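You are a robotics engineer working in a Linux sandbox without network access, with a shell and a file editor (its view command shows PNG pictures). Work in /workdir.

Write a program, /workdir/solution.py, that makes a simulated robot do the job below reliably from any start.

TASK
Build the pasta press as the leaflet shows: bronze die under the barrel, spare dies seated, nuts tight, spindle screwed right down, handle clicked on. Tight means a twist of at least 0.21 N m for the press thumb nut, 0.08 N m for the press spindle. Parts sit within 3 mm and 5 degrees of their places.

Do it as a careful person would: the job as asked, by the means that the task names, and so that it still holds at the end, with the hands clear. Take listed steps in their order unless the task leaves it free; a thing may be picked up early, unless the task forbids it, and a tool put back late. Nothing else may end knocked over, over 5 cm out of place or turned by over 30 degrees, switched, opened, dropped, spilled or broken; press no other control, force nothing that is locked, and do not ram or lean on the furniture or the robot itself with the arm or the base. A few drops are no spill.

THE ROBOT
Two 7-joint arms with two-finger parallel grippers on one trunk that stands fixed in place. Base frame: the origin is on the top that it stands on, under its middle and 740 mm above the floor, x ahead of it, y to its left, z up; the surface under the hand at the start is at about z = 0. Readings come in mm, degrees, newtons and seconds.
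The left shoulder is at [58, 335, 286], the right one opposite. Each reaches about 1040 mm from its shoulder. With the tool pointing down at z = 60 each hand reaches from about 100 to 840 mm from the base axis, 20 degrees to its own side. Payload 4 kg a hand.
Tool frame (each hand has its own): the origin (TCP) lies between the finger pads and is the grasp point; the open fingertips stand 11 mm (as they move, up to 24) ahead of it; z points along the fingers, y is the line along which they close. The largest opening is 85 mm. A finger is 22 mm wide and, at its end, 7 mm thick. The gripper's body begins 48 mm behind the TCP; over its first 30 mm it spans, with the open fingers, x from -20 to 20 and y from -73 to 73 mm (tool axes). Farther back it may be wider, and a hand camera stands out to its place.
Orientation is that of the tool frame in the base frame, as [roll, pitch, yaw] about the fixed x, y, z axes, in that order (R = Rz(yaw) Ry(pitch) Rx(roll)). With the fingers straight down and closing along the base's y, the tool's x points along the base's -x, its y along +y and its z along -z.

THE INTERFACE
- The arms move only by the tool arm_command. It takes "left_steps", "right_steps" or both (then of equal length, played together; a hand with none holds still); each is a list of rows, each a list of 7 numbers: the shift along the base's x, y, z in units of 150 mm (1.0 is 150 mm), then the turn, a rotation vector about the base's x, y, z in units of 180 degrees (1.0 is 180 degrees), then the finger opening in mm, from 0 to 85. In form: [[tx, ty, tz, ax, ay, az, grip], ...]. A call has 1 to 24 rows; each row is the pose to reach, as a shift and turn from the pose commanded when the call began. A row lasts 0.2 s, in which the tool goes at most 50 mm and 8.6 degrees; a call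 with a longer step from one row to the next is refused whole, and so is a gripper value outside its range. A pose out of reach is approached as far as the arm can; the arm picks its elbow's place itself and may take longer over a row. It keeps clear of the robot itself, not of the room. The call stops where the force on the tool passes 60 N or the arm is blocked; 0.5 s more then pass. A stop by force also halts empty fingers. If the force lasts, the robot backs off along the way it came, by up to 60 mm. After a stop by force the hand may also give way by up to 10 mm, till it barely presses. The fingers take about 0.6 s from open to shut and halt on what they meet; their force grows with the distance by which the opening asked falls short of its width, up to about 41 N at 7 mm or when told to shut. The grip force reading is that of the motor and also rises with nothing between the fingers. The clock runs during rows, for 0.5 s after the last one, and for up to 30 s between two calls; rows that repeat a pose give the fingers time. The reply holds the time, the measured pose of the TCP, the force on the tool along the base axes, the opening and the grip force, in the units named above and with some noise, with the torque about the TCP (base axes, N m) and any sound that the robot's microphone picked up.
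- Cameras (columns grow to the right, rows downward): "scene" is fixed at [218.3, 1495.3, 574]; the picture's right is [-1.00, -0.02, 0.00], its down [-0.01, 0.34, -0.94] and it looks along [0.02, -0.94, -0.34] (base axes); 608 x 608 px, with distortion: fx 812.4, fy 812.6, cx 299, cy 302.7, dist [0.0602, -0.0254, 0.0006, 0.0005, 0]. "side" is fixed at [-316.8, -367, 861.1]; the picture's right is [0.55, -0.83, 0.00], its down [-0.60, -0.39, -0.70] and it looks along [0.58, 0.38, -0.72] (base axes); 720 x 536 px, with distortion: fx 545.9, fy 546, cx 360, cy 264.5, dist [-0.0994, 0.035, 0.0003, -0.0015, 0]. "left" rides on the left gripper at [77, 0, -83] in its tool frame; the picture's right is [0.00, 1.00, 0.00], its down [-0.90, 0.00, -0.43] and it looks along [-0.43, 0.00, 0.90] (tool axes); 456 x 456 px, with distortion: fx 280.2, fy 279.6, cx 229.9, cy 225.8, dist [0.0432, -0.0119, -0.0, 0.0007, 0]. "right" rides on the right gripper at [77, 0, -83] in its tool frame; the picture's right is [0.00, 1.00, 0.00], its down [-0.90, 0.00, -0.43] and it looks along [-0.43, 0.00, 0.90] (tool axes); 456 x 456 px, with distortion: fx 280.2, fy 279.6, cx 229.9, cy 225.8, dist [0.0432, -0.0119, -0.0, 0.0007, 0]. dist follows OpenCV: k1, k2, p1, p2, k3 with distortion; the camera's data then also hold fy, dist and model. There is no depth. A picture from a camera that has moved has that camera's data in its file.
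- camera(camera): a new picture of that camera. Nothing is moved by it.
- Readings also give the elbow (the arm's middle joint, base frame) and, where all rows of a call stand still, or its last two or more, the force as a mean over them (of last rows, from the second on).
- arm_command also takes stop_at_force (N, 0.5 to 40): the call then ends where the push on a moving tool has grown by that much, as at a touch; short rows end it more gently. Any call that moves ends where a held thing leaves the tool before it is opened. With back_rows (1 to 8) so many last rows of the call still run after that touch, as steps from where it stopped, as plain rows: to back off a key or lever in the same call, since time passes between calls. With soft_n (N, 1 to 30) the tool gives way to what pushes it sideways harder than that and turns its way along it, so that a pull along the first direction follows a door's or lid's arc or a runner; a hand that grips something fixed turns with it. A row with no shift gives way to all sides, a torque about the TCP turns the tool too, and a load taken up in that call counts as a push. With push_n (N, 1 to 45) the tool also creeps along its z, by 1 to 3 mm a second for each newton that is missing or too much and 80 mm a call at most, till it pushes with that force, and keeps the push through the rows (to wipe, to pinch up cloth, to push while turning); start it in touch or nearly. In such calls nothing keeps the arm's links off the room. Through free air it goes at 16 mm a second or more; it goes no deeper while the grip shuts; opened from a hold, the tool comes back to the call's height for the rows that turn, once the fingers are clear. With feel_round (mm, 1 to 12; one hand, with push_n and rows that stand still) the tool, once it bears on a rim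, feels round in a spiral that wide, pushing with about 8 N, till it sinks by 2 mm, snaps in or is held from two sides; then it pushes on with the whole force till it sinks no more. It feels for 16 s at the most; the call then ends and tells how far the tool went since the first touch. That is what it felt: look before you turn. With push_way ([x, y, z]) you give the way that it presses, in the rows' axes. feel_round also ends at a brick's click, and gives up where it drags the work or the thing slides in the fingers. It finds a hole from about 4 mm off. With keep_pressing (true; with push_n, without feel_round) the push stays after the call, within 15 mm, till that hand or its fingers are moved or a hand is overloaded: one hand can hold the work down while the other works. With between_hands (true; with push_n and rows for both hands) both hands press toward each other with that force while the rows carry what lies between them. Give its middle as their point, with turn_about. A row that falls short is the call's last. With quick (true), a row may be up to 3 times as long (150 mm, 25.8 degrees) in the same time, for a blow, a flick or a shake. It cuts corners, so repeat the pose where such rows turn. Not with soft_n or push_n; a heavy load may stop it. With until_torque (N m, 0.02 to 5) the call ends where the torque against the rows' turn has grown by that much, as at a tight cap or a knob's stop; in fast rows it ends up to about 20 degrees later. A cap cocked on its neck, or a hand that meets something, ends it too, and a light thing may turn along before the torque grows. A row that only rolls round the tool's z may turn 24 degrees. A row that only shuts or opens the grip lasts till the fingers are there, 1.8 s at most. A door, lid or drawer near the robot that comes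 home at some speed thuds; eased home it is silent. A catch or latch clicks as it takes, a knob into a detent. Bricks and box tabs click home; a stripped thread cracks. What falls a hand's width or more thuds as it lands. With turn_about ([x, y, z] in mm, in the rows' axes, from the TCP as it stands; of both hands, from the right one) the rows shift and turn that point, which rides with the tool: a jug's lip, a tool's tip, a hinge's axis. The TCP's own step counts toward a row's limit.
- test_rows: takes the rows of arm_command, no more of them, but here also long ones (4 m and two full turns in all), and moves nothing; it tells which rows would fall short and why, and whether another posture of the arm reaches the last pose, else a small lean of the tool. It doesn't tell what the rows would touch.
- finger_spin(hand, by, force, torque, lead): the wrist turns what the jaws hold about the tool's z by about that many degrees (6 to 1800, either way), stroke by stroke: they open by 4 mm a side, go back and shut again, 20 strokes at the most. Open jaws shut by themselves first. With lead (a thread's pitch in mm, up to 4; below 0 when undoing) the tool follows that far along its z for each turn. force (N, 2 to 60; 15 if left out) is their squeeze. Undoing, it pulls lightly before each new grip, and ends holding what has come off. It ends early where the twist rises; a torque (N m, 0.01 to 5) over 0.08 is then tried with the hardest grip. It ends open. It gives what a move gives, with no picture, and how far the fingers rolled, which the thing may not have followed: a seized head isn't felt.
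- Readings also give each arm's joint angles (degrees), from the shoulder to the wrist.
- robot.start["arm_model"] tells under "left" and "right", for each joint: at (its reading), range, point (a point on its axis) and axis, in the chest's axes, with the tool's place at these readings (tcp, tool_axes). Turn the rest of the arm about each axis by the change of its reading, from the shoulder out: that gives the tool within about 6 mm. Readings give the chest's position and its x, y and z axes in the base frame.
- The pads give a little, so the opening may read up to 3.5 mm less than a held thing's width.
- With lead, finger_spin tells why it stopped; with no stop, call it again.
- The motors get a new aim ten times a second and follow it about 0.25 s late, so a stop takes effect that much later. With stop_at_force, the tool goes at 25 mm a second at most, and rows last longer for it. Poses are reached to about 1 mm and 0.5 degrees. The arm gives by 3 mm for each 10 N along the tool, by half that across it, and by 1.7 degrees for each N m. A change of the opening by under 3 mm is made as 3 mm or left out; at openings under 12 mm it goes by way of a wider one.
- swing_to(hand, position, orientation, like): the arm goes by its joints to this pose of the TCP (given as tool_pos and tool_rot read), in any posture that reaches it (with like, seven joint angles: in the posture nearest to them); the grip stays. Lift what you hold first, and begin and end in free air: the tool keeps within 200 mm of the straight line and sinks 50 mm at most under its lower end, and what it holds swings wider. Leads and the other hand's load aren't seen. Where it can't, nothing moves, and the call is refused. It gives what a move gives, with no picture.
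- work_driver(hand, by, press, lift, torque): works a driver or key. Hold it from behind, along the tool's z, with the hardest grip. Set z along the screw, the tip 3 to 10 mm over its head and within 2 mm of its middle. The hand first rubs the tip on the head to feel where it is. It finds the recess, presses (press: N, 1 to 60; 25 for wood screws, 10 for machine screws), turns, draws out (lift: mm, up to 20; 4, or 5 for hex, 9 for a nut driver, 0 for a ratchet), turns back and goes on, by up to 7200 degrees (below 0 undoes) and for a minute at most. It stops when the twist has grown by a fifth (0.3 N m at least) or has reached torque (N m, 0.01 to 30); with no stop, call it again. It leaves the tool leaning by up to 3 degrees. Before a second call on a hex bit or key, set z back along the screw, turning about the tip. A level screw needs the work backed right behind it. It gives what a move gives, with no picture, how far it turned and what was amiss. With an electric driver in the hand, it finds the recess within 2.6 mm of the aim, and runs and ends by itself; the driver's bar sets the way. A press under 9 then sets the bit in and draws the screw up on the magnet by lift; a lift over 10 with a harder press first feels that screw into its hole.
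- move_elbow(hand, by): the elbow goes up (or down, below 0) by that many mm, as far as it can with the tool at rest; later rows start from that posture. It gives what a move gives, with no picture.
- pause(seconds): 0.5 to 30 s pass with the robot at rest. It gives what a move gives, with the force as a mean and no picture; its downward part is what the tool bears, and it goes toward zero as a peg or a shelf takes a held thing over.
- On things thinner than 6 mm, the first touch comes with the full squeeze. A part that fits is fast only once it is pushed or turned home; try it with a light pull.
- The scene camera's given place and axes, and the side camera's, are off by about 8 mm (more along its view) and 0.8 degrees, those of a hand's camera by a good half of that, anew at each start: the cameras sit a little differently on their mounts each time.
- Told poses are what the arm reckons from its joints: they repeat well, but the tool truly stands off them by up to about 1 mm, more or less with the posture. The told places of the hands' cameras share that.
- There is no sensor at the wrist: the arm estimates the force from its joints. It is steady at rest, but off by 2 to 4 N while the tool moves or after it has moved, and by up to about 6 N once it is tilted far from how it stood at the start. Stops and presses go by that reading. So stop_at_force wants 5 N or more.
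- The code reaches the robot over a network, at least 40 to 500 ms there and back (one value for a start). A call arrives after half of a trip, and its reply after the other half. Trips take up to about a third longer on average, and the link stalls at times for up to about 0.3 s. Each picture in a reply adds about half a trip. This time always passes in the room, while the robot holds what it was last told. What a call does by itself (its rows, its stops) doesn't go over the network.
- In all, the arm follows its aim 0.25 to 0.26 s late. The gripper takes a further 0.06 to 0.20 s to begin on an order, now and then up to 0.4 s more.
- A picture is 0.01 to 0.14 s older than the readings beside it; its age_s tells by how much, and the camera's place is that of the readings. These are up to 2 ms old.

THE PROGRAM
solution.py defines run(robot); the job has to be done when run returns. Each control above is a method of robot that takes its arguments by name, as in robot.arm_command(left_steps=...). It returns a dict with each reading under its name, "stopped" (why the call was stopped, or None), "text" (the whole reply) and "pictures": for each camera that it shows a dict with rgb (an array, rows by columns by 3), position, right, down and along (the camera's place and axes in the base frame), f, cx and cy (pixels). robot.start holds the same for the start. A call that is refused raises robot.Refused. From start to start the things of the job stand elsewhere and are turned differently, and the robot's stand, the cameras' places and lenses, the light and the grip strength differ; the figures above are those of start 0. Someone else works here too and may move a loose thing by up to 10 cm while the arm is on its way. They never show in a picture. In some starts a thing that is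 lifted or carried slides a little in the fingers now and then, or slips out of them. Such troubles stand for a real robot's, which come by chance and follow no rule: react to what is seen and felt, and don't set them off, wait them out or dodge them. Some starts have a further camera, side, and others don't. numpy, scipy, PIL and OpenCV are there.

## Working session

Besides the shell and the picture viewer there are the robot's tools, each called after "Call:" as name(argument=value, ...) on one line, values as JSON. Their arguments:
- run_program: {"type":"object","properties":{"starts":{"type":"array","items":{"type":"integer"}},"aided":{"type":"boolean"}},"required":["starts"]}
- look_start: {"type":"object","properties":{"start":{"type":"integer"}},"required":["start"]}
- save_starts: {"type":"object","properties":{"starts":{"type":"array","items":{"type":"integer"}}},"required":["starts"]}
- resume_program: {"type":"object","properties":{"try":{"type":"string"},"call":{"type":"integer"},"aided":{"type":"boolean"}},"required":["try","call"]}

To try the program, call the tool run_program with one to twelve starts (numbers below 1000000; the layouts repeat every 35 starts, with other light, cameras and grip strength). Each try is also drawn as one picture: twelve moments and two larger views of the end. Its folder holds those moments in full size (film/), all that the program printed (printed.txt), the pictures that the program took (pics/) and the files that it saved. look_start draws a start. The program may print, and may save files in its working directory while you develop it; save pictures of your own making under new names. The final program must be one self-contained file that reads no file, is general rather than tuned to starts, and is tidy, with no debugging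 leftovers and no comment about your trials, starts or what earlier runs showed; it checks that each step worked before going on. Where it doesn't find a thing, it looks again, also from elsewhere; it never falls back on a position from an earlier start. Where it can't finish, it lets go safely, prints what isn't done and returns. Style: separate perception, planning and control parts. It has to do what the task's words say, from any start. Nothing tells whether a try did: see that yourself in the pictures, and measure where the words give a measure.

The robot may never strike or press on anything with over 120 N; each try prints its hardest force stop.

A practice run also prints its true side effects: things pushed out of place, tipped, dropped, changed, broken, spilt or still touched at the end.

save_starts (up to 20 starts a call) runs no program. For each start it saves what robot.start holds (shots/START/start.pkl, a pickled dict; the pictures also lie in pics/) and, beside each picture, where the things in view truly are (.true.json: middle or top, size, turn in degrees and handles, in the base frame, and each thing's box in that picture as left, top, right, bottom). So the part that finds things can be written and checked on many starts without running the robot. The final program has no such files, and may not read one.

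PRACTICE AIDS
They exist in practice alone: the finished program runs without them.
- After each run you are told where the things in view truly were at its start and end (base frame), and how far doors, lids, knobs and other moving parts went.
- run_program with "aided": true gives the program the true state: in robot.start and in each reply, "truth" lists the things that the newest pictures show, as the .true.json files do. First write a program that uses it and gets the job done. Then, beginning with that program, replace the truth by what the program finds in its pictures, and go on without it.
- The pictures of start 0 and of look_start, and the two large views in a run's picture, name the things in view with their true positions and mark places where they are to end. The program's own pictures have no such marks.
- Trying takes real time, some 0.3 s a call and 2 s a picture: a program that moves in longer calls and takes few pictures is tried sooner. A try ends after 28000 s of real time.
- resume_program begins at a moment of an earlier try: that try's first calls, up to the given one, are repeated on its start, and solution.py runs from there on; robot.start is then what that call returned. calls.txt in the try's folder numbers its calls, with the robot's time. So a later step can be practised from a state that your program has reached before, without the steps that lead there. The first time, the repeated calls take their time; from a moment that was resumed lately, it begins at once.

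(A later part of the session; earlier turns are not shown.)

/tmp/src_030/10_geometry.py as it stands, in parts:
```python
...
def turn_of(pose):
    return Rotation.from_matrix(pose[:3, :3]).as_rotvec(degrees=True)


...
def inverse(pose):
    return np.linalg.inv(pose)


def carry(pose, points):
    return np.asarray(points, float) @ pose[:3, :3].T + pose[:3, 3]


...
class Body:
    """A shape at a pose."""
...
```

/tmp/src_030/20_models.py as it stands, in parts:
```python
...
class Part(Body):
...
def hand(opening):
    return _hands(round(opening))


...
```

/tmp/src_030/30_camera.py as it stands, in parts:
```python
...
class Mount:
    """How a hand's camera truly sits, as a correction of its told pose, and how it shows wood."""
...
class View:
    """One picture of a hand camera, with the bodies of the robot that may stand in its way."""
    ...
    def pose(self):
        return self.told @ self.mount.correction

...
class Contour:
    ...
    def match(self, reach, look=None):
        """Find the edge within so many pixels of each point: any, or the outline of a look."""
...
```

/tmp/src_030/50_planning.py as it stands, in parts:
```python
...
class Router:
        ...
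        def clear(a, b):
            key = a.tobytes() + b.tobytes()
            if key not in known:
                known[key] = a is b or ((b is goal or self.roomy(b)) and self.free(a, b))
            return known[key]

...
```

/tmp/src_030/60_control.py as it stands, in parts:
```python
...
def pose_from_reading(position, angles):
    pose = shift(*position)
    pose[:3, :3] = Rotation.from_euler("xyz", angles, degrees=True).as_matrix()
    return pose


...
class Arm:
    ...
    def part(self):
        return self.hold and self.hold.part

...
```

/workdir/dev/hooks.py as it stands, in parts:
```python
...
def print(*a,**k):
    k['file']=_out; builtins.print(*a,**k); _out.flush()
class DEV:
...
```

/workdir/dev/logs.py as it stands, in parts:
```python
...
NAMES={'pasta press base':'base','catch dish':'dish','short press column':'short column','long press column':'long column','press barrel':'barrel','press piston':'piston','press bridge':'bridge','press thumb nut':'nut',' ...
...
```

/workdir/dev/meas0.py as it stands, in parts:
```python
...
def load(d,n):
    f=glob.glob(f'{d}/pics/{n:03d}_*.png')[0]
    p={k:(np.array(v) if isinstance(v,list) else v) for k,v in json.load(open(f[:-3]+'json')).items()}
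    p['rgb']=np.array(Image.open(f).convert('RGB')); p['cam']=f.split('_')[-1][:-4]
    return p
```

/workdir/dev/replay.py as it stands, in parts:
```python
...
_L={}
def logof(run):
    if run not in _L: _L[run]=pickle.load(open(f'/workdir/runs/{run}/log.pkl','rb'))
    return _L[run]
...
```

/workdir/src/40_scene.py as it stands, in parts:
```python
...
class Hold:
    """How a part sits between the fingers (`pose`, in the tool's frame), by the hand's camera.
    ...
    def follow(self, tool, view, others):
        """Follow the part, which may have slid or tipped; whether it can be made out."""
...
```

```bash
cd /workdir && for r in 019 020 022 023 026 031; do python3 - $r <<'E'
import glob,sys,re,collections
C=collections.Counter();N=collections.Counter()
for f in glob.glob(f'/workdir/runs/{sys.argv[1]}_*/dev.txt') or glob.glob(f'/workdir/runs/{sys.argv[1]}_*/printed.txt'):
    for blk in open(f).read().split('STEP ')[1:]:
        k=re.match(r'[a-z ]+',blk).group().strip(); N[k]+=1; C[k]+=bool(re.search(r'feel [0-9]',blk))
print(sys.argv[1],' '.join(f'{k}:{C[k]}/{N[k]}' for k in N))
E
done; for s in 59 110; do echo == $s; sed -n '/STEP white/,/STEP dish/p' runs/031_start$s/dev.txt | cut -c1-140 | head -60; done
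```

```text
019 
020 
022 nut:0/1 spindle:0/1 handle:0/1
023 white die:6/10 red die:5/10 dish:0/10 short column:10/20 die plate:10/10 bronze die:0/10 barrel:0/9 piston:0/9 long column:0/18 bridge:1/9 nut:0/18 spindle:6/9 handle:0/9
026 white die:5/8 red die:4/8 dish:0/8 short column:4/14 die plate:2/6 bronze die:0/5 barrel:0/5 piston:0/5 long column:1/10 bridge:3/5 nut:0/10 spindle:0/4 handle:0/2
031 white die:5/8 red die:5/8 dish:2/8 short column:5/16 die plate:5/8 bronze die:0/8 barrel:0/8 piston:0/8 long column:2/16 bridge:1/8 nut:0/16 spindle:0/8 handle:0/8
== 59
STEP white die 173.3 call 53
  plan left 30.1 cost 0.0 [73. 37.  0. 95.  0. 48. 92.]
    confirm white die 0.73 1.0 [-0.6  0.2  0. ] err[-0.8 -0.3 -0.5]
    gap 0.0
white die: the fingers missed the white die
   recover left [ 201.7 -136.4   28.7] 0.0 t 200.6 call 68
    q 0.41 921 wider 0.41    press [0.1 0.6] -0.11 err[0.5 0.7 0. ] yaw0.4
    confirm white die 0.0 0.0 [-0.  0.  0.] err[73.2 44.7 -0.5]
    confirm spindle 0.34 0.73 [ 2.6 -1.8  0. ] err[ 0.2 -0.9  0. ] tilt84
    confirm short column 0.3 0.09 [-1.1 -0.5  0. ] err[-1.  -0.6  0. ]
    fitted white die 0.13 107 [-0.4 -0. ] -0.0 err[ 98.5 311.3  15.5] 0.0
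    found [('white die', array([ 127., -181.,    8.]), 0.64, 'err[-0.9 -0.2 -0.5]')] lacks []
    anew [(0, 0, 10.1), (0, 0, 10.1), (1, 0, 0.0)] [ 127. -181.    8.] err[-1.1  0.1 -0.5]
  plan left 31.5 cost 0.0 [82. 40. -0. 89.  0. 51. 98.]
    confirm white die 0.74 1.0 [-0.1 -0.2  0. ] err[-1.3 -0.1 -0.5]
    hold 0.63 [ 0.1 -0.4  0. ] bias [-2.9 -0.   2.8] [-0.  -2.5  0. ] err[-1.4 -0.4 -0.5]
    held 0.77 of 0.63 [ 2.2  0.6 -2.3] [-0.   5.8  0. ] SLID err[-0.8 -1.5  2.6]
    held 0.72 of 0.63 [-0.2 -0.1  0.1] [-0. -0. -0.] err[-0.8 -2.5  2.5] tilt6
    q 0.52 84    press [-0.3 -0.2] 0.03 err[0.2 0.5 0. ] yaw0.4
    early stop 11.1
    insert True above 4.2 [ 0.7 -1. ] [-1.2 -1.9  1.1]
    TEXT the left tool went since the first touch: [-0.3, -0.5, -0.4]
    feel 3.6 [ 0.2 -1.5]
    early stop 10.6
    insert True above 3.6 [ 0.2 -1.5] [ 0.9  1.9 -0.1]
    held 0.69 of 0.63 [-0.  -0.4  0.1] [-0.   0.5 -0. ] err[-0.4 -2.4  2.5] tilt5
    q 0.51 90    press [-0.1 -0.4] -0.04 err[0.1 0.1 0. ] yaw-0.6
    early stop 11.6
    insert True above 4.8 [-0.2  0.1] [0.7 0.9 0.1]
    TEXT the left tool went since the first touch: [0.2, -2.5, -1.3]
    feel 3.4 [ 0.  -2.5]
    insert True above 3.0 [ 0.  -2.4] [0.2 0.3 0.8]
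    TEXT the left tool went since the first touch: [-0.1, 0.7, -0.6]
    feel 2.4 [ 0.  -1.9]
    insert True above 2.4 [ 0.  -1.9] [ 0.3 -0.2  0.9]
white die: the white die doesn't go in
   recover left [226.2 128.2  91.4] 39.2 t 408.4 call 151
    q 0.5 1052    press [-0.1  0. ] 0.01 err[0.  0.1 0. ] yaw-0.6
    found [] lacks []
  plan left 29.9 cost 0.0 [  5.  25.  -0. 120.   0.  35.  85.]
    confirm white die 0.74 1.0 [ 0.4 -0.1  0. ] err[-0.1 -1.3 -0.5]
    hold 0.7 [-0.1  0.1 -0. ] bias [-1.1  0.1  0.8] [ 0.  3. -0.] err[-0.4 -1.2 -0.5]
    held 0.76 of 0.7 [ 0.2 -0.3 -0.4] [0.  0.3 0. ] err[-0.8 -0.4  0.2]
    q 0.44 140 wider 0.45    press [ 0.2 -0.2] 0.15 err[ 0.2 -0.1  0. ] yaw-0.5
    insert True above -0.2 [ 0.3 -0.5] [ 0.4 -0.3  0.6]
    q 0.55 298    press [ 0.4 -0.5] 0.07 err[ 0.6 -0.6  0. ] yaw-0.4
    fitted white die 0.83 63 [ 0.2 -0. ] 0.0 err[-0.  -1.2 -0.5] 1.0
STEP red die 511.9 call 203
  plan left 35.8 cost 1.0 [ 74.  48.   0.  74. -18.  55. -94.]
    confirm red die 0.52 0.99 [-0.3  0.8  0. ] err[-0.7  0.2 -0.5]
    hold 0.51 [-1.5  0.1  0.4] bias [-0.5  0.4  1.5] [0.  1.6 0. ] err[-2.4 -1.4 -0.5]
  plan left 34.0 cost 0.0 [  5.  26.   0. 119.   0.  35.  85.]
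    confirm red die 0.42 0.99 [ 1.6 -0.7  0. ] err[-0.4 -0.7 -0.5]
    hold 0.39 [-0.  -0.1 -0. ] bias [-3.3  0.6  3.5] [ 0.  -2.1  0. ] err[ 0.2 -0.8 -0.5]
    held 0.72 of 0.39 [ 2.5 -0.2 -2.6] [-0.   5.1  0. ] SLID err[-1.8 -1.2  2.9]
    held 0.77 of 0.39 [-0.2 -0.4 -0.2] [-0.  -0.2 -0. ] err[-1.4 -2.8  2.7] tilt6
    q 0.36 259 wider 0.33    press [0.  0.5] 0.09 err[ 0.6 -0.1  0. ] yaw-0.3
    early stop 11.2
    insert True above 4.3 [0.  0.6] [ 1.6  0.9 -0.1]
    STOP 264 arm_command stopped in row 2 (left hand): it sank and bears again, or is held from two sides; the commanded pose is now the mea
== 110
STEP white die 174.8 call 53
  plan left 33.2 cost 0.0 [ 70.  32.   0. 106.   0.  42. -10.]
    confirm white die 0.78 1.0 [0.1 0.3 0. ] err[-0.3 -1.2 -0.5]
    hold 0.75 [0.2 0.2 0. ] bias [-2.5  0.   2.9] [-0. -2. -0.] err[-0.5 -1.5 -0.5]
    held 0.81 of 0.75 [ 1.4  0.2 -1.8] [ 0.   5.7 -0. ] SLID err[-0.8 -0.9  1.8]
    held 0.83 of 0.75 [-0.1 -0.5 -0.1] [0.  0.1 0. ] err[-1.2 -0.9  1.8] tilt5
    q 0.65 76    press [0.1 0.2] -0.09 err[ 0.2 -0.4  0. ] yaw-0.0
    early stop 10.2
    insert True above 3.3 [-0.2  0. ] [-1.2 -2.2  1.4]
    TEXT the left tool went since the first touch: [0.6, 0.2, 0.1]
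    feel 3.3 [0.5 0.2]
    early stop 10.5
    insert True above 3.5 [-0.4  0.1] [-0.8 -1.8  1.9]
    held 0.81 of 0.75 [ 0.1  0.1 -0. ] [0.  0.3 0. ] err[-0.7 -1.5  1.5] tilt5
    q 0.68 76    press [-0.1  0.1] -0.06 err[ 0.1 -0.3  0. ] yaw-0.1
    insert True above 3.1 [ 0.4 -0.3] [ 0.1 -0.3  1.4]
    TEXT the left tool went since the first touch: [0.1, 1.0, 1.0]
    feel 4.3 [0.7 0.7]
    early stop 11.2
    insert True above 3.4 [ 0.5 -0.2] [ 0.6 -2.8  1.1]
white die: the white die doesn't go in
   recover left [290.2  86.4  91.4] 39.2 t 296.7 call 111
    early stop 10.1
    q 0.7 1132    press [ 0.2 -0.5] 0.12 err[ 0.3 -0.8  0. ] yaw0.1
    found [] lacks []
  plan left 34.7 cost 0.0 [-12.  42.   0.  85.   0.  53. -18.]
    confirm white die 0.81 0.98 [0.5 0.6 0. ] err[-0.  -0.3 -0.5]
    hold 0.7 [ 0.4  0.4 -0. ] bias [-2.5  0.1  2.6] [ 0.  -2.3  0. ] err[ 0.2 -0.1 -0.5]
    held 0.78 of 0.7 [ 1.8 -0.6 -1.4] [ 0.   5.8 -0. ] SLID err[-0.4 -0.7  1.6]
    held 0.76 of 0.7 [-0.   0.6  0.1] [-0.  -0.1 -0. ] err[ 0.7 -1.3  1.5] tilt6
    q 0.7 75    press [-0.3  0.1] -0.05 err[ 0.  -0.7  0. ] yaw0.0
    insert True above 3.0 [ 0.2 -0.3] [-0.3  0.1  1.4]
    TEXT the left tool went since the first touch: [-0.2, -0.9, -1.7]
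    feel 1.5 [ 0.4 -1.2]
    insert True above 1.7 [ 0.3 -1.7] [ 2.9 -0.7  1.3]
    q 0.62 192    press [-0.   0.1] -0.04 err[-0.  -0.6  0. ] yaw-0.0
    fitted white die 0.91 64 [-0.3 -1.7] -0.0 err[-0.3 -1.4 -0.5] 1.0
STEP red die 421.1 call 170
  plan left 35.3 cost 1.0 [  75.   44.    0.   83.  -18.   46. -108.]
    confirm red die 0.58 1.0 [0.9 1.5 0. ] err[-0.3 -1.2 -0.5]
    hold 0.61 [-0.9  0.4  0.2] bias [ 0.2 -0.   0.7] [0. 2. 0.] err[-0.7 -2.  -0.5]
  plan left 37.4 cost 0.0 [ 70.  30.  -0. 110.   0.  40. 140.]
    confirm red die 0.76 1.0 [ 1.2 -1.3  0. ] err[ 0.2 -0.3 -0.5]
    hold 0.66 [ 0.3  0.2 -0. ] bias [-2.2 -0.1  2.5] [ 0.  -1.5  0. ] err[ 0.2  0.2 -0.5]
    held 0.76 of 0.66 [ 0.1  0.2 -0.4] [-0.   5.3  0. ] SLID err[ 0.  -1.   0.2]
    held 0.75 of 0.66 [ 0.9 -0.2 -0.9] [ 0.  -0.8  0. ] SLID err[-0.2 -1.   1.2] tilt5
    q 0.6 264    press [0.9 0.2] 0.21 err[ 0.9 -0.5  0. ] yaw0.2
    early stop 10.1
    insert True above 2.8 [-0.1  0.3] [-1.5  1.1  1.8]
    TEXT the left tool went since the first touch: [-1.4, 1.1, -0.8]
    feel 2.1 [-1.7  1.3]
    insert True above 1.8 [-1.7  1.7] [-0.3 -1.9  0.6]
    q 0.58 328    press [0.1 0.5] 0.12 err[1.  0.1 0. ] yaw0.3
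    fitted red die 0.91 63 [-1.3  0.9] 0.0 err[-0.1 -0.3 -0.5] 1.0
STEP dish 575.3 call 233
```

```bash
cd /workdir && cat > dev/holds.py <<'E'
# extracts (grip view, later view) pairs with the truth from logs into dev/keep/holds_RUN.pkl
exec(open('/workdir/dev/replay.py').read())
for run in sys.argv[1:]:
    _L.clear(); L=logof(run)['log']; out=[]; first=None
    for i,e in enumerate(L):
        if e['held'] is None: first=e; k=0; continue
        k+=1
        if k==1: pose0=e['hold'][0]
        kind=e['parts'][e['held']][0]
        def tr(x,tool):
            T=[t for t in x['truth'] if DEV.NAMES.get(t['name'],t['name'])==kind]
            return min(T,key=lambda t:np.linalg.norm(tool[:3,3]-t['centre'])) if T else None
        def pack(x):
            tool=pose_from_reading(x['readings'][x['hand']+'_tool_pos'],x['readings'][x['hand']+'_tool_rot'])
            P=dict(x['picture']); P['rgb']=cv2.imencode('.png',P['rgb'])[1]
            return dict(pic=P,tool=tool,gap=x['readings'][x['hand']+'_finger_gap'],true=tr(x,tool),mount=x['mount'],n=x['n'],parts=[p[:2] for j,p in enumerate(x['parts']) if j!=e['held']])
        if first['hand']==e['hand']: out.append(dict(run=run,kind=kind,k=k,pose=pose0,a=pack(first),b=pack(e)))
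    pickle.dump(out,open(f'/workdir/dev/keep/holds_{run}.pkl','wb')); print(run,len(out))
E
python3 dev/holds.py 031_start{59,107,108,109,110,111,112,113} | tr '\n' ' '; du -sh dev/keep
cat > dev/t32.py <<'E'
exec(open('/workdir/dev/replay.py').read())
import io,contextlib
DEV.error=staticmethod(lambda p:'')
H=[h for f in sorted(glob.glob('/workdir/dev/keep/holds_*.pkl')) for h in pickle.load(open(f,'rb'))]
def unpack(x):
    P=dict(x['pic']); P['rgb']=cv2.imdecode(P['rgb'],1); m=Mount(P); m.correction,m.wood=x['mount']
    return x['tool'],View(P,m,[Body(hand(x['gap']).fingers,x['tool'])]),[Part(*p) for p in x['parts']]
def truemove(h):
    a,b=h['a'],h['b']
    if not(a['true'] and b['true']): return None
    d=carry(inverse(b['tool']),b['true']['centre'])-carry(inverse(a['tool']),a['true']['centre'])
    t=np.degrees(np.arccos(np.clip((b['tool']@h['pose'])[2,2],-1,1))); tt=b['true']['tilt']
    return d,min(abs(tt-t),abs(180-tt-t))
def hold_of(h):
    tool,v,o=unpack(h['a']); part=Part(h['kind'],tool@h['pose'])
    with contextlib.redirect_stdout(io.StringIO()): return Hold(part,tool,v,o)
def one(i):
    h=H[i]; hold=hold_of(h); p0=hold.pose
    with contextlib.redirect_stdout(io.StringIO()) as s: ok=hold.follow(*unpack(h['b']))
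    m=hold.part.shape.middle
    return ok,carry(hold.pose,m)-carry(p0,m),turn_of(hold.pose@inverse(p0)),s.getvalue().strip()
if __name__=='__main__':
    from multiprocessing import Pool
    with Pool(2) as P: R=P.map(one,range(len(H)))
    n=0
    for i,(h,(ok,d,t,s)) in sorted(enumerate(zip(H,R)),key=lambda x:x[1][0]['kind']):
        T=truemove(h)
        if np.any(d) or not ok or (T and (np.linalg.norm(T[0][[0,2]])>1.8 or T[1]>1.5)):
            n+=1; print(i,h['run'][9:],h['kind'],'k%d'%h['k'],'true',T and (T[0][[0,2]].round(1).tolist(),round(T[1])),'got',d[[0,2]].round(1),round(t[1],1),'' if ok else 'LOST',s[5:].split('[')[0])
    print(n,'of',len(H))
E
python3 dev/t32.py
```

```text
031_start59 31 031_start107 21 031_start108 17 031_start109 18 031_start110 24 031_start111 18 031_start112 17 031_start113 19 89M	dev/keep
71 110 barrel k1 true ([-0.6, -0.2], 0) got [ 0.7 -1.5] -0.4  0.59 of 0.54 
33 108 bridge k1 true ([-0.4, -0.2], 0) got [-1.1  1.4] -0.6  0.57 of 0.46 
11 107 bronze die k1 true ([0.4, 0.6], 0) got [-0.5  1.7] -0.8  0.62 of 0.47 
27 108 bronze die k1 true ([0.6, 1.1], 0) got [-0.5  2.3] -5.4  0.67 of 0.66 
45 109 bronze die k1 true ([0.3, 0.4], 0) got [-1.   0.3] 4.1  0.71 of 0.53 
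46 109 bronze die k2 true ([-0.4, 0.1], 0) got [-1.4  0.4] 3.7  0.72 of 0.53 
69 110 bronze die k1 true ([-0.1, 0.2], 1) got [-0.   0.8] -5.1  0.72 of 0.65 
70 110 bronze die k2 true ([-0.0, 0.7], 0) got [-0.7  1.8] -5.7  0.61 of 0.65 
153 59 die plate k1 true ([-0.4, -0.3], 0) got [-0.7  1.5] 0.1  0.68 of 0.77 
4 107 dish k1 true ([-1.4, 3.0], 3) got [ 0.8 -2.4] -2.7  0.71 of 0.73 
6 107 dish k3 true ([-1.0, 4.2], 6) got [2.4 5.4] -5.5  0.55 search 0.62 search 0.64 search 0.64 of 0.73 
148 59 dish k1 true ([0.6, 3.9], 4) got [0. 0.] 0.0  0.54 of 0.6 
149 59 dish k2 true ([0.2, 2.9], 2) got [-0.4  2.7] -1.8  0.62 of 0.6 
150 59 dish k3 true ([0.2, 2.8], 2) got [-0.1  2.6] -1.7  0.61 of 0.6 
164 59 handle k1 true None got [ 0.3 -2.1] 1.2  0.48 of 0.37 
15 107 long column k1 true ([-0.6, 0.2], 0) got [0.4 0.5] 1.0  0.55 of 0.62 
31 108 long column k1 true ([0.5, 0.3], 0) got [ 1.  -0.3] 0.9  0.57 of 0.89 
32 108 long column k1 true ([0.5, -0.5], 1) got [-0.8  0.8] -0.5  0.64 of 0.61 
91 111 long column k1 true ([-0.4, -0.3], 0) got [0.  1.4] 0.4  0.84 of 0.72 
108 112 long column k1 true ([0.1, -0.5], 0) got [0.7 0.3] 1.0  0.64 of 0.79 
109 112 long column k1 true ([0.0, 0.1], 1) got [1.1 0.3] 1.3  0.81 of 0.83 
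127 113 long column k1 true ([-0.2, -0.2], 0) got [1.5 0.7] 2.5  0.84 of 0.73 
128 113 long column k1 true ([0.2, 0.0], 0) got [-0.2  1.4] 1.6  0.69 of 0.74 
157 59 long column k1 true ([0.5, -0.1], 1) got [-0.5  1.8] 1.4  0.64 of 0.53 
158 59 long column k1 true ([-0.6, 0.3], 0) got [0.5 1.2] 1.3  0.53 of 0.83 
17 107 nut k1 true ([-0.2, -0.2], 0) got [-1.   0.3] -1.3  0.76 of 0.7 
18 107 nut k1 true ([-0.4, 4.9], 1) got [-0.6  5.1] -1.2  0.74 of 0.65 
34 108 nut k1 true ([0.6, 0.8], 0) got [-0.7  0.8] -1.6  0.79 of 0.65 
76 110 nut k1 true ([0.5, 0.7], 0) got [-0.8  0.9] -1.7  0.83 of 0.84 
30 108 piston k1 true ([-0.1, 1.1], 0) got [-0.6 -0.6] 2.1  0.47 of 0.65 
48 109 piston k1 true ([0.3, 0.4], 0) got [ 0.7 -1.1] -0.2  0.55 of 0.69 
156 59 piston k1 true ([0.2, 0.9], 0) got [-0.4 -0.5] 2.1  0.73 of 0.63 
2 107 red die k1 true ([0.9, 0.8], 0) got [-0.4 -1.5] 4.7  0.73 of 0.6 
22 108 red die k1 true ([-0.7, 0.4], 0) got [-1.2  1.5] 0.4  0.75 of 0.52 
40 109 red die k1 true ([0.8, 0.4], 0) got [-1.6  0. ] 3.0  0.62 of 0.4 
63 110 red die k1 true ([-0.3, 0.1], 0) got [-0.8 -0.6] 5.3  0.76 of 0.66 
64 110 red die k2 true ([-0.6, 0.3], 0) got [ 0.2 -1.5] 4.6  0.75 of 0.66 
82 111 red die k1 true ([0.2, 0.0], 0) got [ 0.9 -2.4] 5.4  0.78 of 0.57 
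99 112 red die k1 true ([0.2, 0.8], 0) got [ 0.1 -1.4] 5.1  0.71 of 0.58 
100 112 red die k2 true ([0.4, 0.3], 0) got [-0.3 -0.9] 5.3  0.65 of 0.58 
119 113 red die k1 true ([-0.5, 0.9], 0) got [ 0.5 -0.4] 1.3  0.76 of 0.52 
140 59 red die k1 true ([0.2, 0.6], 0) got [ 1.1 -2.2] 4.8  0.72 of 0.36 
141 59 red die k2 true ([-0.4, 0.7], 1) got [ 0.9 -2.2] 4.4  0.77 of 0.36 
142 59 red die k3 true ([0.5, 0.3], 4) got [-0.5  0.4] 4.1  0.65 of 0.36 
143 59 red die k4 true ([0.0, 0.4], 4) got [ 0.8 -2.7] 9.6  0.74 of 0.36 
144 59 red die k5 true ([-0.3, 0.2], 5) got [ 0.9 -2.6] 9.6  0.76 of 0.36 
145 59 red die k6 true ([0.4, -0.2], 10) got [ 0.1 -0.8] 8.9  0.65 of 0.36 
146 59 red die k1 true ([-0.4, 0.2], 2) got [ 0.4 -1.6] 5.0  0.72 of 0.67 
147 59 red die k2 true ([0.3, 0.3], 2) got [ 0.1 -1.3] 4.6  0.77 of 0.67 
24 108 short column k1 true ([0.0, 1.4], 0) got [-1.8  2.3] 0.6  0.72 of 0.69 
25 108 short column k1 true ([0.4, -0.6], 1) got [-1.5  1.8] 1.2  0.83 of 0.51 
42 109 short column k1 true ([-0.1, -0.5], 0) got [-2.2  2.1] 0.3  0.74 of 0.56 
43 109 short column k1 true ([0.3, -0.4], 0) got [-1.   0.9] -0.5  0.65 of 0.69 
86 111 short column k1 true ([-1.5, 0.2], 0) got [-0.1 -1.4] 0.3  0.67 of 0.74 
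103 112 short column k1 true ([0.7, 0.1], 1) got [-1.3  2. ] 3.7  0.67 of 0.62 
121 113 short column k1 true ([0.3, 0.7], 1) got [-2.1  3.4] -0.5  0.61 of 0.52 
36 108 spindle k1 true ([0.4, 3.5], 2) got [-0.2  1.8] -2.1  0.64 of 0.45 
78 110 spindle k1 true ([0.6, -0.0], 0) got [ 0.6 -1. ] 0.6  0.58 of 0.58 
132 113 spindle k1 true ([-0.8, 0.3], 0) got [-0.9  1.5] -0.3  0.57 of 0.53 
162 59 spindle k1 true ([2.1, 1.2], 1) got [0.6 3.4] -0.5  0.57 of 0.48 
163 59 spindle k2 true ([2.5, 0.8], 0) got [1.  2.8] -0.0  0.38 search 0.56 search 0.56 search 0.56 search 0.57 of 0.48 
0 107 white die k1 true ([-0.1, 0.4], 0) got [ 0.1 -0.7] 4.6  0.82 of 0.68 
1 107 white die k2 true ([0.4, 0.3], 0) got [-0.7  1. ] -0.5  0.62 of 0.68 
38 109 white die k1 true ([-0.3, -0.2], 0) got [-0.5 -0.7] 4.2  0.59 of 0.6 
39 109 white die k2 true ([-0.2, 0.3], 0) got [-0.4 -0.8] 4.5  0.62 of 0.6 
56 110 white die k1 true ([0.2, 0.3], 0) got [ 0.3 -2. ] 5.6  0.8 of 0.75 
57 110 white die k2 true ([0.4, 0.4], 1) got [ 0.2 -1.9] 5.6  0.83 of 0.75 
58 110 white die k3 true ([0.4, 0.1], 0) got [ 1.1 -1.8] 1.8  0.85 of 0.75 
59 110 white die k4 true ([-0.0, 0.2], 1) got [ 0.3 -1.9] 5.8  0.81 of 0.75 
60 110 white die k5 true ([0.1, 0.7], 1) got [ 1.1 -1.1] 1.8  0.82 of 0.75 
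61 110 white die k1 true ([0.1, 0.5], 0) got [ 0.8 -1.6] 5.8  0.78 of 0.72 
62 110 white die k2 true ([0.0, 0.5], 0) got [ 0.6 -1.3] 5.6  0.73 of 0.72 
80 111 white die k1 true ([-0.1, 0.3], 0) got [ 0.  -0.8] 4.9  0.79 of 0.64 
81 111 white die k2 true ([-0.7, 0.2], 0) got [-0.2 -0.9] 4.8  0.71 of 0.64 
115 113 white die k1 true ([-0.7, -0.2], 0) got [-0.3 -1.7] 5.3  0.79 of 0.69 
116 113 white die k2 true ([-0.8, 0.5], 1) got [-0.4 -1.3] 5.1  0.78 of 0.69 
117 113 white die k3 true ([-0.4, 0.6], 2) got [ 0.3 -0.9] 2.2  0.79 of 0.69 
118 113 white die k4 true ([0.2, 0.3], 1) got [-0.3 -1.1] 6.5  0.79 of 0.69 
134 59 white die k1 true ([0.9, 0.6], 0) got [ 1.1 -2.4] 5.8  0.77 of 0.63 
135 59 white die k2 true ([0.2, 0.7], 0) got [ 0.9 -2.2] 5.6  0.71 of 0.63 
136 59 white die k3 true ([0.8, 0.2], 1) got [ 0.8 -0.9] 1.0  0.75 of 0.63 
137 59 white die k4 true ([0.4, 0.7], 1) got [ 0.9 -2.3] 6.3  0.7 of 0.63 
138 59 white die k5 true ([0.4, 0.1], 4) got [ 0.9 -1.2] 4.5  0.68 of 0.63 
83 of 165
```

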